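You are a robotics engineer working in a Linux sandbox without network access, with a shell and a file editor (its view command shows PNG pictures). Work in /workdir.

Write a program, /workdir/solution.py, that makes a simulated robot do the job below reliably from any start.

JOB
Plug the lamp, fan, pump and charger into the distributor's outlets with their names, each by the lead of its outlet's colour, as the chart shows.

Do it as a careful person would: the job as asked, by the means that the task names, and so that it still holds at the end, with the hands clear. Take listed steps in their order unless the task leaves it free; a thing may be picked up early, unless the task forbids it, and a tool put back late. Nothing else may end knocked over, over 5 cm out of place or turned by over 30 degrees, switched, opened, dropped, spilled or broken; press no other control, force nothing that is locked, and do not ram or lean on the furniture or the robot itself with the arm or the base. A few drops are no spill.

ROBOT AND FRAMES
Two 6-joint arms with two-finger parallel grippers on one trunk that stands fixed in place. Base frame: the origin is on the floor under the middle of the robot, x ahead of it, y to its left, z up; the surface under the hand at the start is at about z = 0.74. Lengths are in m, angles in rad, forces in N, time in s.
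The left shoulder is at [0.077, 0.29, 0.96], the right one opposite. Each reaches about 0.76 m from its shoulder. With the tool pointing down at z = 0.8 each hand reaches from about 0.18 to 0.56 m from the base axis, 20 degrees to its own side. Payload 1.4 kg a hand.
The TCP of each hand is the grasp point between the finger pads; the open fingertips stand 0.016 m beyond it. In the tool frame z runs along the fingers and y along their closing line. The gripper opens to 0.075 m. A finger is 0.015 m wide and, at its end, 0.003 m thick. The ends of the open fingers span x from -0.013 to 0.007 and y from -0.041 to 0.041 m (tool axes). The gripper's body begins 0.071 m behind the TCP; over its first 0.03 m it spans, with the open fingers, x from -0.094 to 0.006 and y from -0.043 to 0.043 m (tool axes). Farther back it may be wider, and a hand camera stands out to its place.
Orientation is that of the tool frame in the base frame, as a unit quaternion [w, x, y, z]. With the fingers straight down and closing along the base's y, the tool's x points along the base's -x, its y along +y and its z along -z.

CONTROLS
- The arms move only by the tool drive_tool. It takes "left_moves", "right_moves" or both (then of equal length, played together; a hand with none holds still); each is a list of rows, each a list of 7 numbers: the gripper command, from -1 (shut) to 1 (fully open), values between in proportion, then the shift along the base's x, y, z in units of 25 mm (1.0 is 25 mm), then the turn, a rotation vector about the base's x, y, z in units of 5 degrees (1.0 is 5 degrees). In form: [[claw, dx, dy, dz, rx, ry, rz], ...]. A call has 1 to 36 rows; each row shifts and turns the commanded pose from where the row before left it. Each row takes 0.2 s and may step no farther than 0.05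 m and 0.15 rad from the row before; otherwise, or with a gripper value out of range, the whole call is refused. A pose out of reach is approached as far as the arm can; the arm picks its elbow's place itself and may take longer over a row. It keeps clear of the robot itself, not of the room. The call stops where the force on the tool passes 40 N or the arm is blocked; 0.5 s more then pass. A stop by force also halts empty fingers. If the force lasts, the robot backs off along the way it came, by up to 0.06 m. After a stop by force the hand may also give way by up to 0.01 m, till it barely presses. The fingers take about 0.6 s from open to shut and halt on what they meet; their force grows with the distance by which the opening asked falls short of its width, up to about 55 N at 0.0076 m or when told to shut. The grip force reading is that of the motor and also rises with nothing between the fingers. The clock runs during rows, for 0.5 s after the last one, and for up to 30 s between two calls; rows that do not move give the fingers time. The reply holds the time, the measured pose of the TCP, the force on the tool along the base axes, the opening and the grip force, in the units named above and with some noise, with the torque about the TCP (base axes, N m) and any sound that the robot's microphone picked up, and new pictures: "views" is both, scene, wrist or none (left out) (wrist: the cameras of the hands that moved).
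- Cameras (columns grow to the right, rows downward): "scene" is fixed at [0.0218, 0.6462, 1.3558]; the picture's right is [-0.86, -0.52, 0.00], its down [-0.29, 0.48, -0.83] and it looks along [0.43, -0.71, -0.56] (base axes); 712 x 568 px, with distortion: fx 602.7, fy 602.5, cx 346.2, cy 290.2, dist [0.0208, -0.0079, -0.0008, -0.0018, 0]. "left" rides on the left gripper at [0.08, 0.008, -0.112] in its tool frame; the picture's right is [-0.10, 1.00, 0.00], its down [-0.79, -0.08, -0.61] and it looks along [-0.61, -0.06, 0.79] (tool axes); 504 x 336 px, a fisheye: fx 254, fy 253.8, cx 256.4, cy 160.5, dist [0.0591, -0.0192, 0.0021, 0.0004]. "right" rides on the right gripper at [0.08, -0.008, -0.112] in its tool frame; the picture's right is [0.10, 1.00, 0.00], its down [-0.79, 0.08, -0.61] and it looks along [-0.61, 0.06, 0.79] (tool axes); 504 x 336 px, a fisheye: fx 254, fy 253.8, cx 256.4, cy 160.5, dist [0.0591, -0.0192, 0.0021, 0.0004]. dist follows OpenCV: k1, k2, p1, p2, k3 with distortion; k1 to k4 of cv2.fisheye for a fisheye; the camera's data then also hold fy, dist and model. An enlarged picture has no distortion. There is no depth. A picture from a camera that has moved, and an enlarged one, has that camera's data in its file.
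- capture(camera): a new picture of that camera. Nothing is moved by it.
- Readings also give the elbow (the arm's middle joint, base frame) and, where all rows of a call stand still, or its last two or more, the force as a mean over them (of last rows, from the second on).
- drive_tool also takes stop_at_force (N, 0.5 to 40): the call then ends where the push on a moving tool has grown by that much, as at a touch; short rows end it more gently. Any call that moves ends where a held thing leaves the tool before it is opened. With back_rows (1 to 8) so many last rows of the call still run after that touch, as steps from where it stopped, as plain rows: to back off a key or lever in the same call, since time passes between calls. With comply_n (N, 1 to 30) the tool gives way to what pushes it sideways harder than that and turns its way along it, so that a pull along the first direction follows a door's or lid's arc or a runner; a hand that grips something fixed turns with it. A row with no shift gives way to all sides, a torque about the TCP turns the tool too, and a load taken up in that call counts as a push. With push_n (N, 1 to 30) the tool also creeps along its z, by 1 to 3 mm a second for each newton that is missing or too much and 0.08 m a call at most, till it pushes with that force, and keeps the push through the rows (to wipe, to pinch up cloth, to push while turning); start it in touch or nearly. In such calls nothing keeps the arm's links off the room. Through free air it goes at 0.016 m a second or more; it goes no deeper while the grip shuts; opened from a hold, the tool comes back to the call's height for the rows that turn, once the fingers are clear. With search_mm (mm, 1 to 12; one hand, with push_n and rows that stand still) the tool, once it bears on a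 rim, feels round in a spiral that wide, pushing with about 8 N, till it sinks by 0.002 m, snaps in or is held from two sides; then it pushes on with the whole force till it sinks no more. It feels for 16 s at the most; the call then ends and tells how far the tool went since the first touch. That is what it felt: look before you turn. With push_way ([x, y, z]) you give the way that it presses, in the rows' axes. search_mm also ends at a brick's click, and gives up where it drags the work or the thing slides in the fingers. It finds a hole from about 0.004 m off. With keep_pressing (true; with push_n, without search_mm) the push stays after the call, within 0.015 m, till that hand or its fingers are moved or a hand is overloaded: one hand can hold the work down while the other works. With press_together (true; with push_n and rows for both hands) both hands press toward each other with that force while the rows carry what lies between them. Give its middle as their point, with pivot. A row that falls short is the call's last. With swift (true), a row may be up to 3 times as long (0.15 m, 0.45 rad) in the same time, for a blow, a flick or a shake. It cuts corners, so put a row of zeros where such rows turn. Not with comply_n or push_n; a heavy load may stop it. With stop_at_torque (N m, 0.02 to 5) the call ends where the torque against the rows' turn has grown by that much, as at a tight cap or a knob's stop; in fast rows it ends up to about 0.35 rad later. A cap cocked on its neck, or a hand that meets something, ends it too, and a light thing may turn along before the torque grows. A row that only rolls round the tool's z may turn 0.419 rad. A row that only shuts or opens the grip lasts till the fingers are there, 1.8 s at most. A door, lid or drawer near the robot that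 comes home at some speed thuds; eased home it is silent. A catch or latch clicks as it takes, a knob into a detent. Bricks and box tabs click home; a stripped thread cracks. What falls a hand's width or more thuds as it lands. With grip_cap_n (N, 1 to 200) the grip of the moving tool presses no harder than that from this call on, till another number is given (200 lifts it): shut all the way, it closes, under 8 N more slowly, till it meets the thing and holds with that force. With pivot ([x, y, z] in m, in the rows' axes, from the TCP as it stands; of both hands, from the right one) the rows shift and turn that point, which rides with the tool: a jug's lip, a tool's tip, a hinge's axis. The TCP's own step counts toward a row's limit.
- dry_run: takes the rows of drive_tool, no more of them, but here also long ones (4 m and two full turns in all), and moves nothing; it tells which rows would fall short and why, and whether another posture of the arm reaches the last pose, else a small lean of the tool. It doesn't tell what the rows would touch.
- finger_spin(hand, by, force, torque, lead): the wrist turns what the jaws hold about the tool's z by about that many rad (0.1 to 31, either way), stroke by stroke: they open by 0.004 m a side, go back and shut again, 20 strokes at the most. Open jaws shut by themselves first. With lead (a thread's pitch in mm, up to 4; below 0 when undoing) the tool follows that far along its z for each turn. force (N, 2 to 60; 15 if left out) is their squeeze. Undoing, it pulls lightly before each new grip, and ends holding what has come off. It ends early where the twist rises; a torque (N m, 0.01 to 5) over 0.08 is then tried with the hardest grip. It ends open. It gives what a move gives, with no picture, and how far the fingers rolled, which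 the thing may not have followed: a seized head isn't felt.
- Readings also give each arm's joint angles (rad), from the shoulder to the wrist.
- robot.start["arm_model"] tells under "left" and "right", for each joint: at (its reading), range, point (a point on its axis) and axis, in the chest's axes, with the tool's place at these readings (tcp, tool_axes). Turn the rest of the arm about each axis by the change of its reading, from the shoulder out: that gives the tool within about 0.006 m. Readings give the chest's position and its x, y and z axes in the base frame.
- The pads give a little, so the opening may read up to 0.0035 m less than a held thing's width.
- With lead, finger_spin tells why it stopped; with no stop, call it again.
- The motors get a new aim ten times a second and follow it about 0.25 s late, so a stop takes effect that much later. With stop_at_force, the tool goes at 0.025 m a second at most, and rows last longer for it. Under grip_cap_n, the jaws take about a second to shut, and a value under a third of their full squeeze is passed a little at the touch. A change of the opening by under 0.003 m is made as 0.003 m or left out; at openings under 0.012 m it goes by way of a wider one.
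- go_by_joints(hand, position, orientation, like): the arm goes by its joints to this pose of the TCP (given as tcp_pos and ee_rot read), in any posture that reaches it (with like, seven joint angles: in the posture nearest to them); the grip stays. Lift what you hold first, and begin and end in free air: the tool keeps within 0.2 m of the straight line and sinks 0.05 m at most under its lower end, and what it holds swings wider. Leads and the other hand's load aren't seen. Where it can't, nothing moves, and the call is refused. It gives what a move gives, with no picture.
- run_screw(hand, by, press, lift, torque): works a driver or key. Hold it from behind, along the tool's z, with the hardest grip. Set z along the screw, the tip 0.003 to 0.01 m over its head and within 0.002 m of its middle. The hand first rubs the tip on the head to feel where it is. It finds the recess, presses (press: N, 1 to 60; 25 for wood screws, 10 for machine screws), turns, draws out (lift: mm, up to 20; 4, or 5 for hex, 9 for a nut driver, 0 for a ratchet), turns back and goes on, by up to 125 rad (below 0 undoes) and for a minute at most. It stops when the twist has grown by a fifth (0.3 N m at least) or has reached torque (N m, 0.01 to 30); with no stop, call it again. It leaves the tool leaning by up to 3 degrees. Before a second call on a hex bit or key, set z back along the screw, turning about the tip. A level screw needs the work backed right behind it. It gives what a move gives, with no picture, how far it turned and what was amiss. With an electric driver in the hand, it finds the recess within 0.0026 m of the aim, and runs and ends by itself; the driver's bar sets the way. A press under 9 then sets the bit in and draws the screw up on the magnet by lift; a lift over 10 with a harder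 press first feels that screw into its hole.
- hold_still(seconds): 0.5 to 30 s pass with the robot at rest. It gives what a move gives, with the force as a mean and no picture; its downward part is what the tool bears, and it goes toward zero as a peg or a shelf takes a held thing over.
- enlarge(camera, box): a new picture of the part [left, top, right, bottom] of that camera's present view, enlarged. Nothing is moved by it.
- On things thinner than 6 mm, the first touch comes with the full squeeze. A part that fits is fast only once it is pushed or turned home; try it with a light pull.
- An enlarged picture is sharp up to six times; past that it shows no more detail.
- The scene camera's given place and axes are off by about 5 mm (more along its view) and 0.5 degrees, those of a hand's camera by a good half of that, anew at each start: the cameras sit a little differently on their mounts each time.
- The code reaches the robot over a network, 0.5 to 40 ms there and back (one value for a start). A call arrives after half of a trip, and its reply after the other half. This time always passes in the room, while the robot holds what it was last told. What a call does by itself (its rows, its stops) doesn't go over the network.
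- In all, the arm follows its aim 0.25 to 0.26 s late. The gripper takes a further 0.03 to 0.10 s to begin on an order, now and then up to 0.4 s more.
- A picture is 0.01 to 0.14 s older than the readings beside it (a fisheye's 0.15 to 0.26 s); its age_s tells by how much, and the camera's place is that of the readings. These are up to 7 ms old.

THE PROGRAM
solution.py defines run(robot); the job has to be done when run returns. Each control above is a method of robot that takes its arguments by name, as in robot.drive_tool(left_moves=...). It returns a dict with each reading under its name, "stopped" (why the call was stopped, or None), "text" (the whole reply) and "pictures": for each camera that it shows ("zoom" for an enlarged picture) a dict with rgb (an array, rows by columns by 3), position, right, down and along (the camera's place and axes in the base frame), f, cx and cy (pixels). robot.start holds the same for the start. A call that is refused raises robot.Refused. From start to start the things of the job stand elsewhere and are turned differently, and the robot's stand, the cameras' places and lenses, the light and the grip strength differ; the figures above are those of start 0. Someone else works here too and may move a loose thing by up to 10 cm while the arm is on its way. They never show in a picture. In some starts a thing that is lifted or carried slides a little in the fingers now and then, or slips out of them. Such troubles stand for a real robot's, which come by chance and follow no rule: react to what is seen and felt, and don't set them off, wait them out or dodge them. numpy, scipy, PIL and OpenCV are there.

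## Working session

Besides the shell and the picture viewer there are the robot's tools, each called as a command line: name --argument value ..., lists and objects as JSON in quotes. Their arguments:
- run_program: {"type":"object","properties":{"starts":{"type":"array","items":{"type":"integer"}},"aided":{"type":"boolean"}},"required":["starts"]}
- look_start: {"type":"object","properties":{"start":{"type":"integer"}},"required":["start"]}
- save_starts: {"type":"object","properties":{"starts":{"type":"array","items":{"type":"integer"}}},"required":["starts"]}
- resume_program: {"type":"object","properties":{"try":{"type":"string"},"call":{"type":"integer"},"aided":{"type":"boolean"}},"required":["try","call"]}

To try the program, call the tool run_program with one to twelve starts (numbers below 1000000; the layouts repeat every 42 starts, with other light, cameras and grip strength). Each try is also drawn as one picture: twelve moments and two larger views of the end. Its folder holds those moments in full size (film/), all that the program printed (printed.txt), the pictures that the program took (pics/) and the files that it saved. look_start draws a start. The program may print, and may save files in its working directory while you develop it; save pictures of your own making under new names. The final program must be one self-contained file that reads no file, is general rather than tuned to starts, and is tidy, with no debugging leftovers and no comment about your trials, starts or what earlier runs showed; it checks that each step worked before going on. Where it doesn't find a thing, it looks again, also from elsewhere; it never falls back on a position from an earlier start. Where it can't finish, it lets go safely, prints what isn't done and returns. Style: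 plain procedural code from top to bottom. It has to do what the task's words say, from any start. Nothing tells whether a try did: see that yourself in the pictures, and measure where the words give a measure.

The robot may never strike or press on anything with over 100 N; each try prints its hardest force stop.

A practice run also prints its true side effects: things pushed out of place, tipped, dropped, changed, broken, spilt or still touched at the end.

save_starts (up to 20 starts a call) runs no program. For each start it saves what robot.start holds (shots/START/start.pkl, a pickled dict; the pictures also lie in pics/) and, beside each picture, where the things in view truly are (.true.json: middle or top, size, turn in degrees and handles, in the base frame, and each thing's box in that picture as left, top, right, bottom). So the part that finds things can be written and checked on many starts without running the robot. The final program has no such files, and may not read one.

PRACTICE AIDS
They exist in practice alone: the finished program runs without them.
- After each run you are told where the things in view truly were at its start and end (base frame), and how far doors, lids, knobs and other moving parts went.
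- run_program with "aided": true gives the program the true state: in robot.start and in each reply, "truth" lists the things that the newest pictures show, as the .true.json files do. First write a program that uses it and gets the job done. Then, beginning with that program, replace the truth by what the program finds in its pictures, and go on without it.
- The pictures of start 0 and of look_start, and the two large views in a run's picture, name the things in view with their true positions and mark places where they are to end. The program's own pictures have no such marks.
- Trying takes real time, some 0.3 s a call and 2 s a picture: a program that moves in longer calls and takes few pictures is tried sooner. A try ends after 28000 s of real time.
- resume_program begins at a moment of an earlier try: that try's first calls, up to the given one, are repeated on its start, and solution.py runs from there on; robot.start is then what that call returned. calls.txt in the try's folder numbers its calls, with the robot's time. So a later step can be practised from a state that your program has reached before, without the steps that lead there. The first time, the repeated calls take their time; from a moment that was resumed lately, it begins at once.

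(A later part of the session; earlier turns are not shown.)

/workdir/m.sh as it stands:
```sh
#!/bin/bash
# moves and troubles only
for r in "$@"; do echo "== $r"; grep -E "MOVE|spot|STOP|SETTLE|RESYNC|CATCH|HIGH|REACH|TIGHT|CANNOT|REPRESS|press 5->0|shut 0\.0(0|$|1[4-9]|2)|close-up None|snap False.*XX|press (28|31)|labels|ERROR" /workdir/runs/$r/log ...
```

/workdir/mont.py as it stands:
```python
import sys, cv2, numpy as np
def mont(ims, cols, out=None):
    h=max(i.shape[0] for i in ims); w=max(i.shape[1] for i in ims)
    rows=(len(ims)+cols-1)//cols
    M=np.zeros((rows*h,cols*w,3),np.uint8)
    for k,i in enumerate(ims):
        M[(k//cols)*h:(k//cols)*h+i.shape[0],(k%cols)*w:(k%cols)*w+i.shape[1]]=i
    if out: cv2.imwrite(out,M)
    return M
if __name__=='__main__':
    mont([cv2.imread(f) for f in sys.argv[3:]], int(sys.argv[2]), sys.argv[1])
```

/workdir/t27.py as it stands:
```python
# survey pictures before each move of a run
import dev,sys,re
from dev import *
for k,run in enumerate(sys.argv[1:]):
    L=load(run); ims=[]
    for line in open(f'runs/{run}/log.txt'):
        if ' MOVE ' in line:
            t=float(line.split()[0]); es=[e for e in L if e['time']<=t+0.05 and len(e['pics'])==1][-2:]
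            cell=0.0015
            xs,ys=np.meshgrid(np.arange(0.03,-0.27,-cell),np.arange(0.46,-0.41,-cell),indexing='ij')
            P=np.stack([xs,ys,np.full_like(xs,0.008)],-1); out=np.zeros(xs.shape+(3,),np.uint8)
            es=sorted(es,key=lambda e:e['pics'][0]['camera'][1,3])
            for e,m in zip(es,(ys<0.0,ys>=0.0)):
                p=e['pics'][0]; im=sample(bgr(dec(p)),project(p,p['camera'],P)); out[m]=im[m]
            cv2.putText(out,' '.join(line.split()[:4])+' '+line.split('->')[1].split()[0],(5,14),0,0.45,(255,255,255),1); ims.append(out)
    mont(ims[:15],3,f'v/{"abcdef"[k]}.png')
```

View /workdir/v/a.png

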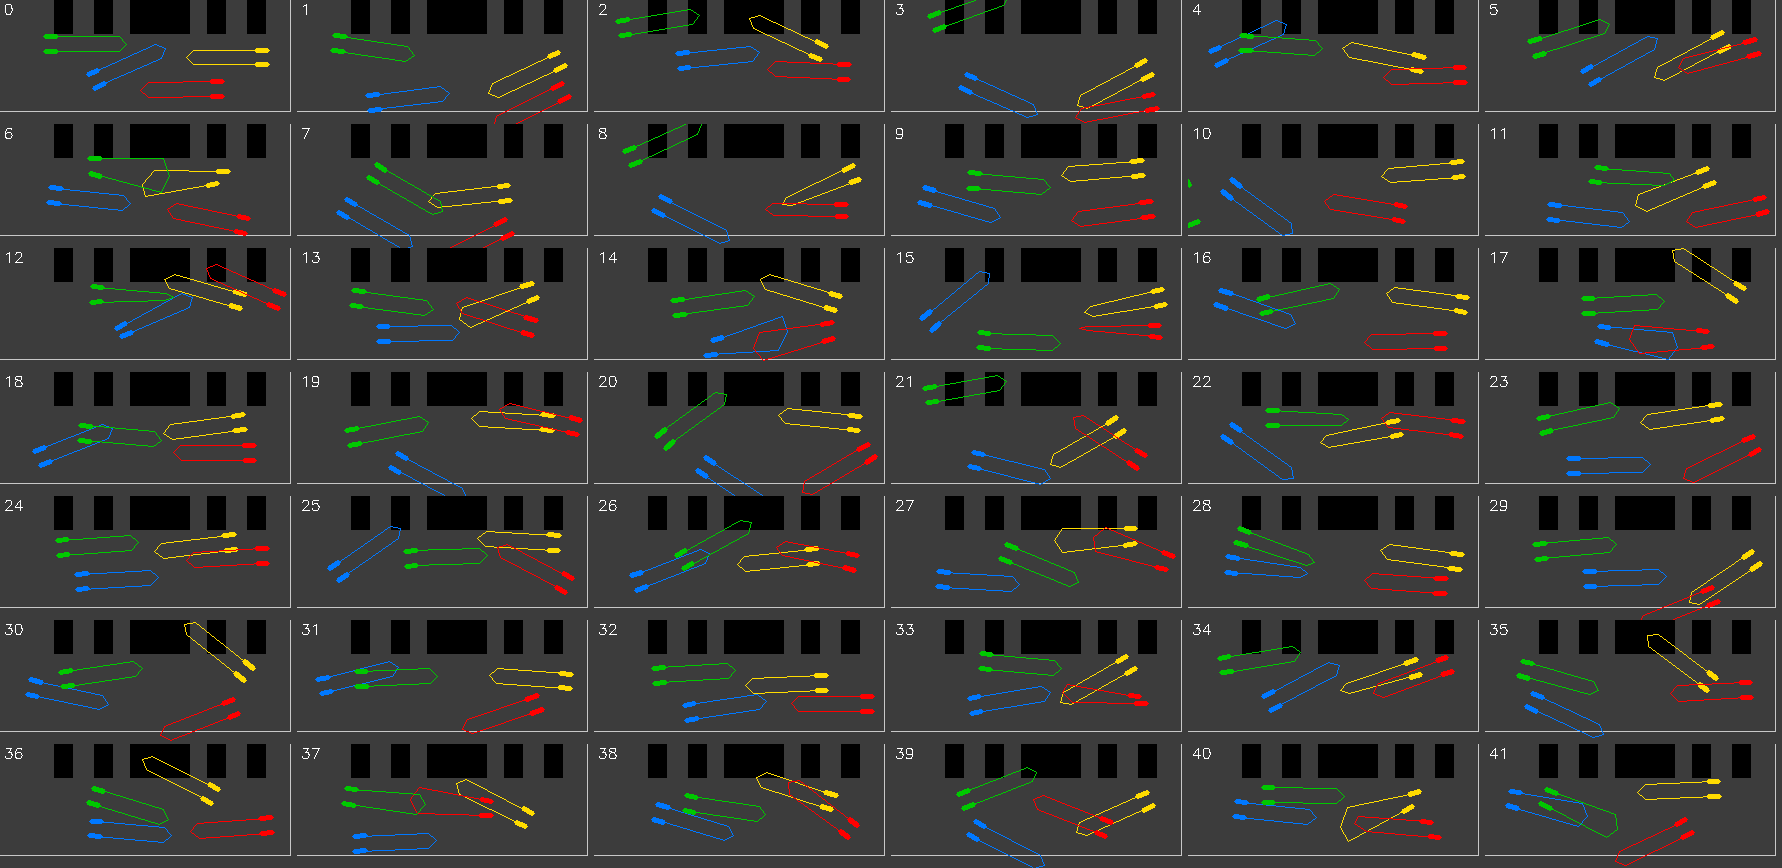

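```bash
cd /workdir && tail -45 solution.py; cp -r src src_v4; cat runs/021_start3/printed.txt | head; ./m.sh 021_start3 021_start8
```

```text
        keep = []
        for p in what:
            q = {k: v for k, v in p.items() if k not in ("maps", "rgb")}
            q["png"] = cv2.imencode(".png", p["rgb"])[1]
            keep.append(q)
        with open("log.pkl", "ab") as f:
            pickle.dump(dict(time=job["reply"]["time"], pics=keep, truth=job["reply"].get("truth"), bench=job["bench"],
                             sockets=[dict(s) for s in job.get("sockets", [])],
                             reply={k: v for k, v in job["reply"].items() if k not in ("pictures", "truth")}), f)
def brief(p):
    return f"({p[0,3]*1e3:.1f},{p[1,3]*1e3:.1f},{p[2,3]*1e3:.1f} h{np.degrees(heading_of(p)):.1f} p{np.degrees(np.arcsin(p[2,0])):.1f})"
def true_plug(job, plug):
    ts = [t for t in job["reply"].get("truth") or [] if t["name"] == COLOURS[plug["colour"]] + " plug"]
    if not ts: return ""
    t = min(ts, key=lambda t: np.linalg.norm(apply(job["bench"], t["centre"]) - plug["pose"][:3, 3]))
    return f"TRUE {t['centre']} yaw {t['yaw']} tilt {t.get('tilt')}"
MOST_SETBACKS = 9
_plug_in_all = plug_in_all
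def plug_in_all(job):
    if job["robot"].start["time"] > 1:
        check_sockets(job)
    _plug_in_all(job)
_hoist = hoist
def hoist(job, hand):
    ok = _hoist(job, hand)
    cv2.imwrite(f"hoist_{int(job['reply']['time']):04d}.jpg", job["robot"].capture(camera="scene")["pictures"]["scene"]["rgb"][..., ::-1])
    return ok

def run(robot):
    job = {"robot": robot, "reply": robot.start, "bench": shifted(np.eye(4), -1, 0, -TABLE_Z),
           "sockets": [], "misses": [], "close_ups": [], "setbacks": 0}
    job.update({hand: arm_from_start(robot.start, hand) for hand in HANDS})
    find_station(job)
    job["sockets"] = [{"colour": c, "y": 0, "done": False} for c in (0, 0, 1, 1, 2, 2, 3, 3)]
    for hand in sorted(HANDS, key=lambda h: job[h]["parked"]):
        poses = [pose for pose in survey_poses(hand, 0) if posture(job, hand, pose, True) is not None]
        travel(job, hand, poses[0], views="wrist")
        pic = look(job, hand)[0]
        places = contacts(job, hand, pic)
        while len(places):
            near = np.linalg.norm(places - places[places[:, 1].argmin()], axis=1) < 0.09
            zoom = enlarge(job, hand, pic, np.r_[places[near] + [0.02, 0.02, 0], places[near] - [0.02, 0.02, 0]])
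            zoom["places"] = places[near]
            log(job, [zoom])
            places = places[~near]
== 021_start3
 26.0 labels (0, 2, 3, 1) margin 0.90
 29.3 TIGHT []
 40.1 right blue (-135,259,6.7 h70) -> -0.17 [0.0, 0.55, 0.0, -0.008] c1.55
 103.6 press 28.0->4.0 depth 15.1 F [-3.2, 0.9, -1.6] snap True
 118.4 right blue (-195,122,6.4 h81) -> 0.02 c-3.87
 195.4 right yellow (-97,-268,6.6 h-58) -> 0.06 c2.02
 268.5 right yellow (-53,-214,6.4 h-49) -> None c-1.35
 299.6 spot (-140,240,7.0 h45)
 299.6 HIGH carry
 322.3 left yellow (-147,243,6.5 h77) -> 0.29 c-3.98
 389.1 right red (-153,-275,6.3 h-74) -> -0.02 c0.12
 450.8 right red (-200,-301,5.8 h-96) -> -0.29 c-3.98
 515.2 left green (40,381,9.6 h112) -> None [0.0, -0.2, -0.5, -0.008] c3.98
 541.2 shut 0.0
 555.6 left green (59,390,5.4 h99) -> None [0.0, -0.2, -0.5, -0.008] c5.62
 583.5 STOP left row 1 (left hand): the force on the tool passed its limit at 40 N (the readings are from after the stop)
 583.5 shut 0.0232
 601.5 left green (61,385,6.5 h102) -> None [0.0, -0.2, -0.5, -0.008] c7.61
 630.9 shut 0.0
 648.4 left green (74,388,5.4 h94) -> None [0.0, -0.2, -0.5, -0.008] c7.61
 679.8 spot (-140,120,7.0 h0)
 704.0 right green (-138,121,6.2 h-2) -> -0.06 c0.48
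 769.1 right green (-109,278,6.3 h126) -> 0.17 [0.0, 0.55, -0.3, -0.008] roll 0.2 c-2.43
 819.9 press 5->0 depth 4.5 F [-0.7, 0.9, 0.5] snap False
== 021_start8
 26.9 labels (0, 2, 3, 1) margin 0.90
 30.1 TIGHT []
 41.0 left blue (-130,258,6.1 h62) -> -0.17 roll -0.4 c2.27
 111.4 right blue (-181,123,6.2 h77) -> 0.02 c-3.85
 170.1 press 5->0 depth 1.7 F [-0.6, 0.4, 0.0] snap False
 203.4 right yellow (-76,-311,6.8 h-68) -> 0.06 [0.0, 0.55, 0.0, -0.008] c3.33
 276.6 right yellow (-178,-303,6.6 h-50) -> None c-1.75
 306.7 spot (-110,180,7.0 h45)
 306.7 HIGH carry
 329.6 left yellow (-107,162,6.4 h68) -> 0.29 c-3.97
 398.9 left green (17,366,6.7 h117) -> None [3.142, 0.45, -0.5, 0.0] c3.78
 428.3 STOP left row 1 (left hand): the force on the tool passed its limit at 40 N (the readings are from after the stop)
 431.1 spot (-110,-60,7.0 h45)
 460.2 right green (-101,-68,5.8 h-7) -> -0.06 c0.16
 523.9 right green (-146,240,5.7 h145) -> 0.17 [-0.2, 0.55, -0.3, -0.008] roll 0.4 c-1.35
 537.8 close-up None
 577.4 left green (-150,234,7.9 h115) -> 0.17 [-0.4, 0.35, 0.0, -0.008] c-1.47
 600.0 close-up None
 621.0 left green (-150,234,8.0 h114) -> 0.17 [-0.4, 0.35, 0.0, -0.008] c-0.38
 637.8 close-up None
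 656.9 left green (-150,246,6.8 h150) -> None [3.142, 0.45, 0.0, 0.0] c1.12
 728.3 left green-CORD (-154,278,6.0 h60) -> None [0.0, 0.45, 0.0, 0.0] c-0.50
 759.9 close-up None
 811.2 left green-CORD (-122,262,6.0 h-30) -> None [0.0, 0.45, 0.0, 0.0] c1.00
 842.0 close-up None
 886.6 left green (-149,237,19 h118) -> None [-0.3, 0.45, 0.0, -0.032] c1.60
 919.7 shut 0.0048
 921.5 spot (-80,180,7.0 h45)
 945.0 left green (-93,192,6.7 h80) -> 0.17 c-3.96
1006.1 right red (-241,224,6.9 h89) -> -0.02 c3.61
1013.8 close-up None
1026.3 left red (-265,65,8.6 h-85) -> -0.02 c3.54
1032.0 close-up None
1036.3 REACH left hand out of reach, approached as far as the arm can: row 9 (row 9: the arm would meet the robot's body; short by 0.012 m a
1036.3 CATCH UP left [ 0.072 0.239 1.43 -0.01 0.219 0.079] ["left hand out of reach, approached as far as the arm can: row 9 (row 9: the arm
1037.0 REACH left hand out of reach, approached as far as the arm can: row 1 (row 1: the arm would meet the robot's body; short by 0.02 m an
1040.0 RESYNC left [ 0.145 0.478 2.862 -0.019 0.438 0.158]
1041.6 REACH left hand out of reach, approached as far as the arm can: row 1 (row 1: the arm would meet the robot's body; short by 0.02 m an
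1041.6 CATCH UP left [ 0.072 0.239 1.43 -0.01 0.219 0.079] ["left hand out of reach, approached as far as the arm can: row 1 (row 1: the arm
1042.3 REACH left hand out of reach, approached as far as the arm can: row 1 (row 1: the arm would meet the robot's body; short by 0.018 m a
1044.3 RESYNC left [ 0.145 0.478 2.862 -0.019 0.438 0.158]
1045.8 REACH left hand out of reach, approached as far as the arm can: row 1 (row 1: the arm would meet the robot's body; short by 0.02 m an
1045.8 CATCH UP left [ 0.072 0.239 1.43 -0.01 0.219 0.079] ["left hand out of reach, approached as far as the arm can: row 1 (row 1: the arm
1046.5 REACH left hand out of reach, approached as far as the arm can: row 1 (row 1: the arm would meet the robot's body; short by 0.018 m a
1048.5 RESYNC left [ 0.144 0.479 2.86 -0.019 0.438 0.157]
1050.0 REACH left hand out of reach, approached as far as the arm can: row 1 (row 1: the arm would meet the robot's body; short by 0.022 m a
1050.0 CATCH UP left [ 0.072 0.239 1.43 -0.01 0.219 0.078] ["left hand out of reach, approached as far as the arm can: row 1 (row 1: the arm
1050.8 REACH left hand out of reach, approached as far as the arm can: row 1 (row 1: the arm would meet the robot's body; short by 0.021 m a
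1056.7 RESYNC left [ 0.143 0.48 2.86 -0.02 0.438 0.157]
1077.0 right red (-208,179,8.6 h46) -> -0.02 [0.2, 0.35, 0.0, -0.008] c5.16
1083.8 close-up None
```

```bash
cd /workdir && rm -f v/*.png && python3 t27.py 021_start3 && cat > t33.py <<'EOF'
from dev import *
ims=[]
for s in (2,3,8,10,21):
    im=cv2.imread(glob.glob(f'shots/{s}/pics/*scene.png')[0]); cv2.putText(im,str(s),(5,20),0,0.7,(255,255,255),2); ims.append(cv2.resize(im,None,fx=0.85,fy=0.85))
mont(ims,3,'v/b.png')
EOF
python3 t33.py
```

```text
(no output)
```

View /workdir/v/b.png

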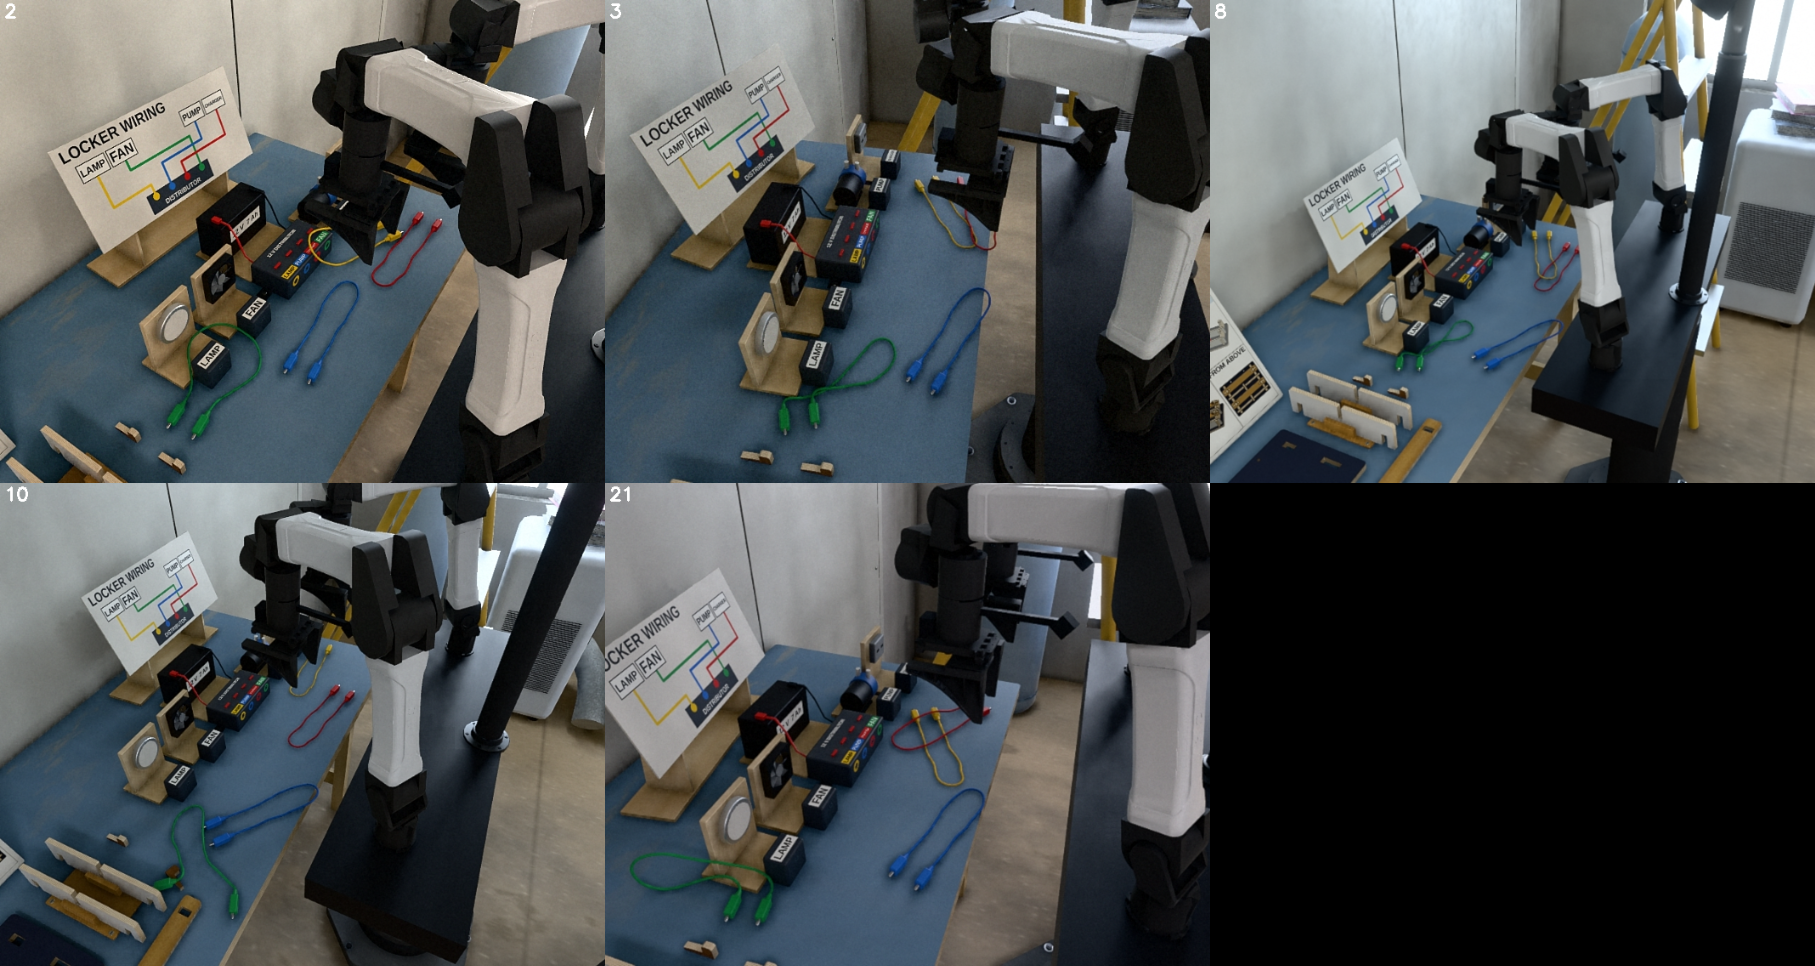

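```bash
cd /workdir && awk '$1>515 && $1<680' runs/021_start3/log.txt | grep -v score | cut -c1-200; cat t9.py
```

```text
 515.2    locate left n=[122, 124] err=[-3.4  0.4 -4.4] [-2.1  6.8  2. ] new=[-0.1  0.1 -0. ] [ 0.2 -0.1  0.2] m2=0
 515.2 survey g(0.002,0.366,115,0.81,1.00) g(0.040,0.382,112,0.77,1.00)
 515.2 MOVE left green (40.0,381.7,9.6 h112.3 p-1.4) -> None style [0.0, -0.2, -0.5, -0.008] roll None cost 3.98
 523.1    locate left n=[10, 9] err=[ 0.2 -1.6 -5.3] [-5.6  9.3  5. ] new=[0. 0. 0.] [0. 0. 0.] m2=0
 523.1    locate left n=[10, 10] err=[ 0.2 -1.6 -5.3] [-5.6  9.3  5. ] new=[0. 0. 0.] [0. 0. 0.] m2=0
 523.1    close-up (45.5,383.3,5.3 h114.7 p1.2) fit 0.80 TRUE [0.528, 0.343, 0.747] yaw 24.0 tilt 90
 523.1    grip swept 0.0 opening 0.036 higher 0
 528.8    locate left n=[3, 6] err=[ 0.2 -1.5 -5.3] [-5.6  9.2  4.9] new=[0. 0. 0.] [0. 0. 0.] m2=0
 528.8    locate left n=[3, 3] err=[ 0.2 -1.5 -5.3] [-5.6  9.2  4.9] new=[0. 0. 0.] [0. 0. 0.] m2=0
 528.8    close-up (45.3,382.3,6.1 h113.4 p-1.3) fit 0.87 TRUE [0.528, 0.343, 0.747] yaw 24.0 tilt 90
 528.8    grip swept 0.0 opening 0.036 higher 0
 539.7    down miss [-2.6 -0.3 -9.4]
 541.2    shut 0.0
 548.6    locate left n=[133, 126] err=[-3.1  0.5 -4.4] [-2.6  8.2  2.3] new=[0.2 0.1 0. ] [ 0.5  0.1 -0.8] m2=0
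 555.6    locate right n=[163, 163] err=[-2.7  5.2 -3.1] [ 0.2 -4.8 -3.4] new=[-0.3  0.   0. ] [ 0.1 -0.1 -0.4] m2=0
 555.6 survey g(0.001,0.368,105,0.75,1.00) g(0.059,0.390,99,0.71,1.00)
 555.6 MOVE left green (59.5,390.4,5.4 h99.1 p-2.7) -> None style [0.0, -0.2, -0.5, -0.008] roll None cost 5.62
 566.3    locate left n=[3, 3] err=[ 0.2 -2.2 -5.2] [-5.7 11.2  5.2] new=[0. 0. 0.] [0. 0. 0.] m2=0
 566.3    locate left n=[3, 3] err=[ 0.2 -2.2 -5.2] [-5.7 11.2  5.2] new=[0. 0. 0.] [0. 0. 0.] m2=0
 566.3    close-up (60.7,384.8,5.5 h103.2 p0.6) fit 0.89 TRUE [0.544, 0.347, 0.747] yaw 13.0 tilt 90
 566.3    grip swept 0.0 opening 0.036 higher 0
 571.3    locate left n=[0, 3] err=[ 0.3 -2.  -5.2] [-5.9 10.7  5.1] new=[0. 0. 0.] [0. 0. 0.] m2=0
 571.3    locate left n=[0, 0] err=[ 0.3 -2.  -5.2] [-5.9 10.7  5.1] new=[0. 0. 0.] [0. 0. 0.] m2=0
 571.3    close-up (60.9,384.2,6.5 h101.8 p1.9) fit 0.46 TRUE [0.544, 0.347, 0.747] yaw 13.0 tilt 90
 571.3    grip swept 0.0 opening 0.036 higher 0
 582.7    down miss [ 0.1  0.8 -8.4]
 583.5    STOP left: stopped in row 1 (left hand): the force on the tool passed its limit at 40 N (the readings are from after the stop); the commanded pose is now the measured one
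 583.5    shut 0.0232
 594.7    locate left n=[61, 60] err=[-3.4 -0.1 -4.3] [ 0.2  6.5 -0.5] new=[-0.3  0.   0.1] [ 0.8 -0.7  0.2] m2=1
 601.5    locate right n=[51, 52] err=[-0.5  5.1 -3.2] [ 1.7  3.8 -0.8] new=[-0.2 -0.4 -0.1] [ 2.3  0.6 -0. ] m2=2
 601.5 survey g(0.003,0.366,115,0.83,1.00) g(0.061,0.385,102,0.89,1.00)
 601.5 MOVE left green (61.5,385.2,6.5 h102.1 p0.6) -> None style [0.0, -0.2, -0.5, -0.008] roll None cost 7.61
 612.2    locate left n=[4, 5] err=[ 0.2 -1.9 -5.2] [-6.  10.4  4.9] new=[0. 0. 0.] [0. 0. 0.] m2=0
 612.2    locate left n=[4, 4] err=[ 0.2 -1.9 -5.2] [-6.  10.4  4.9] new=[0. 0. 0.] [0. 0. 0.] m2=0
 612.2    close-up (63.9,382.6,5.7 h101.9 p-0.6) fit 0.78 TRUE [0.547, 0.345, 0.747] yaw 12.0 tilt 90
 612.2    grip swept 0.0 opening 0.036 higher True
 618.0    locate left n=[0, 7] err=[ 0.2 -1.9 -5.2] [-6.2 10.5  4.9] new=[0. 0. 0.] [0. 0. 0.] m2=0
 618.0    locate left n=[0, 0] err=[ 0.2 -1.9 -5.2] [-6.2 10.5  4.9] new=[0. 0. 0.] [0. 0. 0.] m2=0
 618.0    close-up (63.9,382.7,5.9 h101.4 p-1.3) fit 0.72 TRUE [0.547, 0.345, 0.747] yaw 12.0 tilt 90
 618.0    grip swept 0.0 opening 0.036 higher True
 628.9    down miss [ 0.3  0.  -5.4]
 630.9    shut 0.0
 641.1    locate left n=[65, 63] err=[-3.   1.6 -4.5] [-2.   6.5  1.4] new=[-0.   0.2 -0.1] [ 0.3  0.3 -0. ] m2=0
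 648.4    locate right n=[81, 81] err=[-3.7  4.2 -3.1] [  3.9 -10.1  -0.1] new=[ 0.1 -0.1  0.1] [0.5 0.3 0.2] m2=0
 648.4 survey g(0.005,0.371,111,0.78,1.00) g(0.074,0.389,95,0.65,1.00)
 648.4 MOVE left green (74.2,388.6,5.4 h94.7 p0.4) -> None style [0.0, -0.2, -0.5, -0.008] roll None cost 7.61
 659.4    locate left n=[4, 2] err=[ 0.1 -2.3 -5.1] [-5.9 11.3  5. ] new=[0. 0. 0.] [0. 0. 0.] m2=0
 659.4    locate left n=[4, 4] err=[ 0.1 -2.3 -5.1] [-5.9 11.3  5. ] new=[0. 0. 0.] [0. 0. 0.] m2=0
 659.4    close-up (75.7,383.3,5.1 h95.4 p0.8) fit 0.86 TRUE [0.559, 0.345, 0.747] yaw 5.0 tilt 90
 659.4    grip swept 0.0 opening 0.036 higher True
 665.1    locate left n=[0, 1] err=[ 0.1 -2.3 -5.1] [-6.1 11.2  5.1] new=[0. 0. 0.] [0. 0. 0.] m2=0
 665.1    locate left n=[0, 0] err=[ 0.1 -2.3 -5.1] [-6.1 11.2  5.1] new=[0. 0. 0.] [0. 0. 0.] m2=0
 665.1    close-up (75.4,382.1,6.1 h94.6 p-0.8) fit 0.64 TRUE [0.559, 0.345, 0.747] yaw 5.0 tilt 90
 665.1    grip swept 0.0 opening 0.036 higher True
 675.6    down miss [-2.  -0.4 -5.4]
 677.1    shut 0.0138
 679.8    spot (-140.0,120.0,7.0 h0.0 p0.0)
 679.8    HOIST [-0.07   0.377  0.32 ]
import dev,sys
from dev import *
L=load(sys.argv[1]); ts=[float(a) for a in sys.argv[2:]]; ims=[]
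for t in ts:
    e=min(L,key=lambda e:abs(e['time']-t))
    for p in e['pics']:
        im=bgr(dec(p)); im=cv2.resize(im,None,fx=336/im.shape[0],fy=336/im.shape[0]); cv2.putText(im,str(e['time']),(5,20),0,0.6,(255,255,255),2); ims.append(im)
    if len(e['pics'])==2: ims[-2:]=[np.concatenate(ims[-2:],1)]
mont(ims,2,'v/a.png')
```

```bash
cd /workdir && grep -n -A14 "^def carry" src_v3/b_arms.py; grep -n -A12 "^def mate_cost" src_v3/f_plan.py; ./m.sh 019_start8 019_start2 019_start12
```

```text
254:def carry(job, move, place, tool, **options):
255-    """Takes the held plug to a place: clear of the row of sockets, or high up where its cord could catch or wind round it."""
256-    plug, anchor = move["plug"], anchor_of(job, move["plug"]["colour"])
257-    start = plug["pose"]
258-    if plug["cord"] or (anchor is not None and wraps(start, place, anchor)):
259-        log(job, "   HIGH carry")
260-        return travel(job, move["hand"], tool, lift=0.12, **options)
261-    bow = np.clip((start[0, 3] + place[0, 3]) / 2 + 0.15, 0, 0.1) * ramp(abs(start[1, 3] - place[1, 3]), 0.05, 0.25)
262-    return travel(job, move["hand"], tool, bow=bow, **options)
263-
264-
265-def set_opening(job, hand, width):
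266-    job[hand]["grip"] = float(np.clip(width / 0.0375 - 1, -1, 1))
267-
268-
89:def mate_cost(job, plug, mate, socket):
90-    """What speaks against this first end: the lead gets a twist, or the other end is left among the boxes.
91-
92-    A lead stays untwisted if its two plugs keep their sides and the one with the longer way goes first.
93-    """
94-    side = 1 if socket["y"] == max(s["y"] for s in open_sockets(job, plug["colour"])) else -1
95-    crossed = side * apply(inverse(plug["pose"]), mate["pose"][:3, 3])[1] > 0
96-    passing = ramp(side * mate["pose"][1, 0], 0.2, 0.7)
97-    return crossed + 1.5 * passing + 60 * max(mate["pose"][0, 3] + 0.03, 0) + 0.7 * ramp(mate["pose"][0, 3], -0.09, -0.03)
98-
99-
100-def direct_moves(job, plug, mate, ways):
101-    """The ways to take a plug straight to a socket, each with its cost."""
== 019_start8
 26.2 labels (0, 2, 3, 1) margin 0.89
 35.0 left blue (-130,258,6.2 h62) -> -0.17 roll -0.4 c1.01
 98.8 right blue (-187,127,6.5 h82) -> 0.02 c-3.87
 162.1 right yellow (-75,-311,6.4 h-68) -> 0.06 [0.0, 0.55, 0.0, -0.008] c3.05
 236.6 right yellow (-48,-234,6.0 h-76) -> None c-1.78
 268.5 spot (-110,150,7.0 h45)
 268.5 HIGH carry
 290.4 left yellow (-107,133,7.1 h95) -> 0.29 [-0.4, ] c-3.20
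 355.4 left red (-175,-95,9.4 h-86) -> -0.02 c1.62
 418.9 left red (-197,-89,6.4 h-110) -> None c-0.83
 451.4 spot (-140,-210,7.0 h-45)
 471.8 right red (-134,-148,6.8 h-89) -> -0.29 [0.2, 0.35, 0.0, -0.008] c-2.92
 538.9 left green (18,367,5.9 h112) -> None [0.0, -0.2, -0.3, -0.008] c3.55
 563.1 spot (-110,180,7.0 h0)
 582.6 left green (-105,173,9.7 h-25) -> -0.06 c1.07
 595.2 close-up None
 610.0 left green (-26,406,6.2 h105) -> -0.06 [-0.2, ] c0.77
 674.4 right green (-124,159,6.0 h120) -> 0.17 [-0.2, 0.55, 0.0, -0.008] roll 0.4 c-1.89
== 019_start2
 27.0 labels (0, 2, 3, 1) margin 0.90
 35.5 right red (-113,-278,6.3 h-91) -> -0.02 c0.94
 96.5 right red (-167,-141,7.1 h-56) -> -0.29 c-3.98
 148.4 STOP right row 10 (right hand): the arm was blocked
 148.4 press 28.0->4.0 depth 8.5 F [0.7, -0.2, -2.9] snap True
 165.0 left yellow (-52,-211,6.9 h-114) -> 0.29 [0.2, 0.45, 0.3, -0.008] c3.36
 239.4 left yellow (-107,-100,6.9 h-109) -> 0.06 c-3.74
 312.8 right blue (-80,206,5.9 h94) -> -0.17 [0.0, 0.55, -0.3, -0.008] c1.02
 363.9 STOP right row 11 (right hand): the arm was blocked
 363.9 press 28.0->4.0 depth 7.3 F [1.4, -0.5, -1.9] snap True
 380.0 left blue (-172,153,6.6 h70) -> 0.02 c-3.88
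 438.3 left green (19,385,5.2 h93) -> -0.06 [-0.2, 0.45, -0.3, -0.008] c2.28
 503.9 left green (-70,311,5.8 h99) -> 0.17 [0.0, 0.45, -0.3, -0.008] c-3.20
== 019_start12
 26.3 labels (2, 0, 1, 3) margin 0.04
 43.2 labels (0, 2, 3, 1) margin 0.52
 52.0 right red (-56,-327,6.1 h-112) -> -0.02 c1.30
 119.8 right red (-145,-225,6.2 h-107) -> -0.29 [0.2, 0.35, 0.0, -0.008] c-3.38
 168.0 press 5->0 depth -1.9 F [-1.3, 0.8, -0.7] snap False
 190.3 STOP right row 10 (right hand): the arm was blocked
 190.3 press 28.0->4.0 depth 6.9 F [0.7, 0.9, -5.1] snap True
 206.4 left green (-40,222,5.3 h81) -> -0.06 [0.0, 0.55, 0.0, -0.008] roll -0.2 c4.04
 278.3 left green (-90,205,6.1 h74) -> 0.17 c-3.96
 341.7 right blue (-156,148,6.2 h121) -> -0.17 [-0.2, 0.55, 0.0, -0.008] c4.28
 412.4 right blue (-187,94,6.5 h104) -> 0.02 [0.0, 0.55, 0.0, -0.008] c-3.67
 470.3 press 5->0 depth 3.5 F [0.0, 0.4, -0.8] snap False
 504.8 left yellow (-103,-198,6.0 h-107) -> 0.29 [0.0, 0.55, 0.3, -0.008] c2.35
 565.1 left yellow (-87,-128,6.4 h-80) -> 0.06 [0.0, 0.55, 0.0, -0.008] c-3.59
```

```bash
cd /workdir && rm -f v/*.png && awk '$1>728 && $1<845' runs/021_start8/log.txt | grep -v "score" | cut -c1-170; python3 t9.py 021_start8 537.8 600 637.8 759.9 842 728.3
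```

```text
 728.3    locate right n=[92, 97] err=[ 0.3  0.3 -0.4] [0.9 2.  2.8] new=[ 0.  0. -0.] [0.2 0.2 0.2] m2=0
 728.3 survey g(-0.150,0.237,119,0.85,1.00) r(-0.265,0.042,-90,0.31,0.91) r(-0.241,0.209,-98,0.21,0.49)
 728.3 MOVE left green-CORD (-154.0,278.0,6.0 h60.0 p0.0) -> None style [0.0, 0.45, 0.0, 0.0] roll None cost -0.50
 759.9    locate left n=[28, 30] err=[0.  0.  0.2] [ 4.  -1.5  2.1] new=[-0.  -0.   0.1] [0.2 0.2 0.3] m2=0
 759.9    locate left n=[28, 29] err=[0.1 0.1 0.2] [ 3.8 -1.7  1.8] new=[0. 0. 0.] [0. 0. 0.] m2=0
 759.9    close-up None TRUE [0.333, 0.248, 0.759] yaw 44.0 tilt 45
 764.9    locate left n=[163, 164] err=[ 0.3 -0.1  0.3] [ 5.3 -0.8  0.6] new=[-0.  -0.1  0. ] [ 0.   0.1 -0.1] m2=0
 772.0    locate right n=[146, 146] err=[-0.5 -0.3 -0.5] [3.7 4.4 1.5] new=[-0.  0. -0.] [-0.1  0.1  0.3] m2=0
 772.0 survey g(-0.149,0.244,134,0.26,0.92)
 781.1    locate right n=[88, 85] err=[ 0.3  0.4 -0.2] [0.9 2.5 2.7] new=[0.  0.1 0.2] [ 0.1  0.7 -0. ] m2=2
 789.7    locate left n=[94, 90] err=[-0.3  0.2  0.4] [ 1.9 -2.6  1.4] new=[ 0.  -0.1  0.3] [0.2 0.5 0.2] m2=2
 789.7 survey g(-0.150,0.237,119,0.85,1.00) r(-0.241,0.225,90,0.39,0.57) r(-0.208,0.186,46,0.25,0.64)
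 803.8    locate left n=[72, 70] err=[0.1 0.1 0.2] [ 3.1 -1.4  1.4] new=[0.  0.1 0. ] [-0.1  0.1  0.2] m2=0
 811.2    locate right n=[75, 76] err=[-0.1 -0.1 -0.4] [1.4 2.2 2.6] new=[ 0.  0. -0.] [0.1 0.1 0.2] m2=0
 811.2 survey g(-0.150,0.237,119,0.85,1.00) r(-0.241,0.225,90,0.39,0.57) r(-0.264,0.061,-80,0.28,0.59)
 811.2 MOVE left green-CORD (-122.0,262.0,6.0 h-30.0 p0.0) -> None style [0.0, 0.45, 0.0, 0.0] roll None cost 1.00
 842.0    locate left n=[66, 66] err=[-0.3  0.4  0.4] [ 0.3 -1.3  1.3] new=[0.  0.1 0.2] [0.3 1.3 0. ] m2=1
 842.0    locate left n=[66, 66] err=[-0.3  0.4  0.4] [ 0.3 -1.3  1.3] new=[0.  0.1 0.2] [ 0.3  1.3 -0. ] m2=1
 842.0    close-up None TRUE [0.333, 0.248, 0.759] yaw 44.0 tilt 45
```

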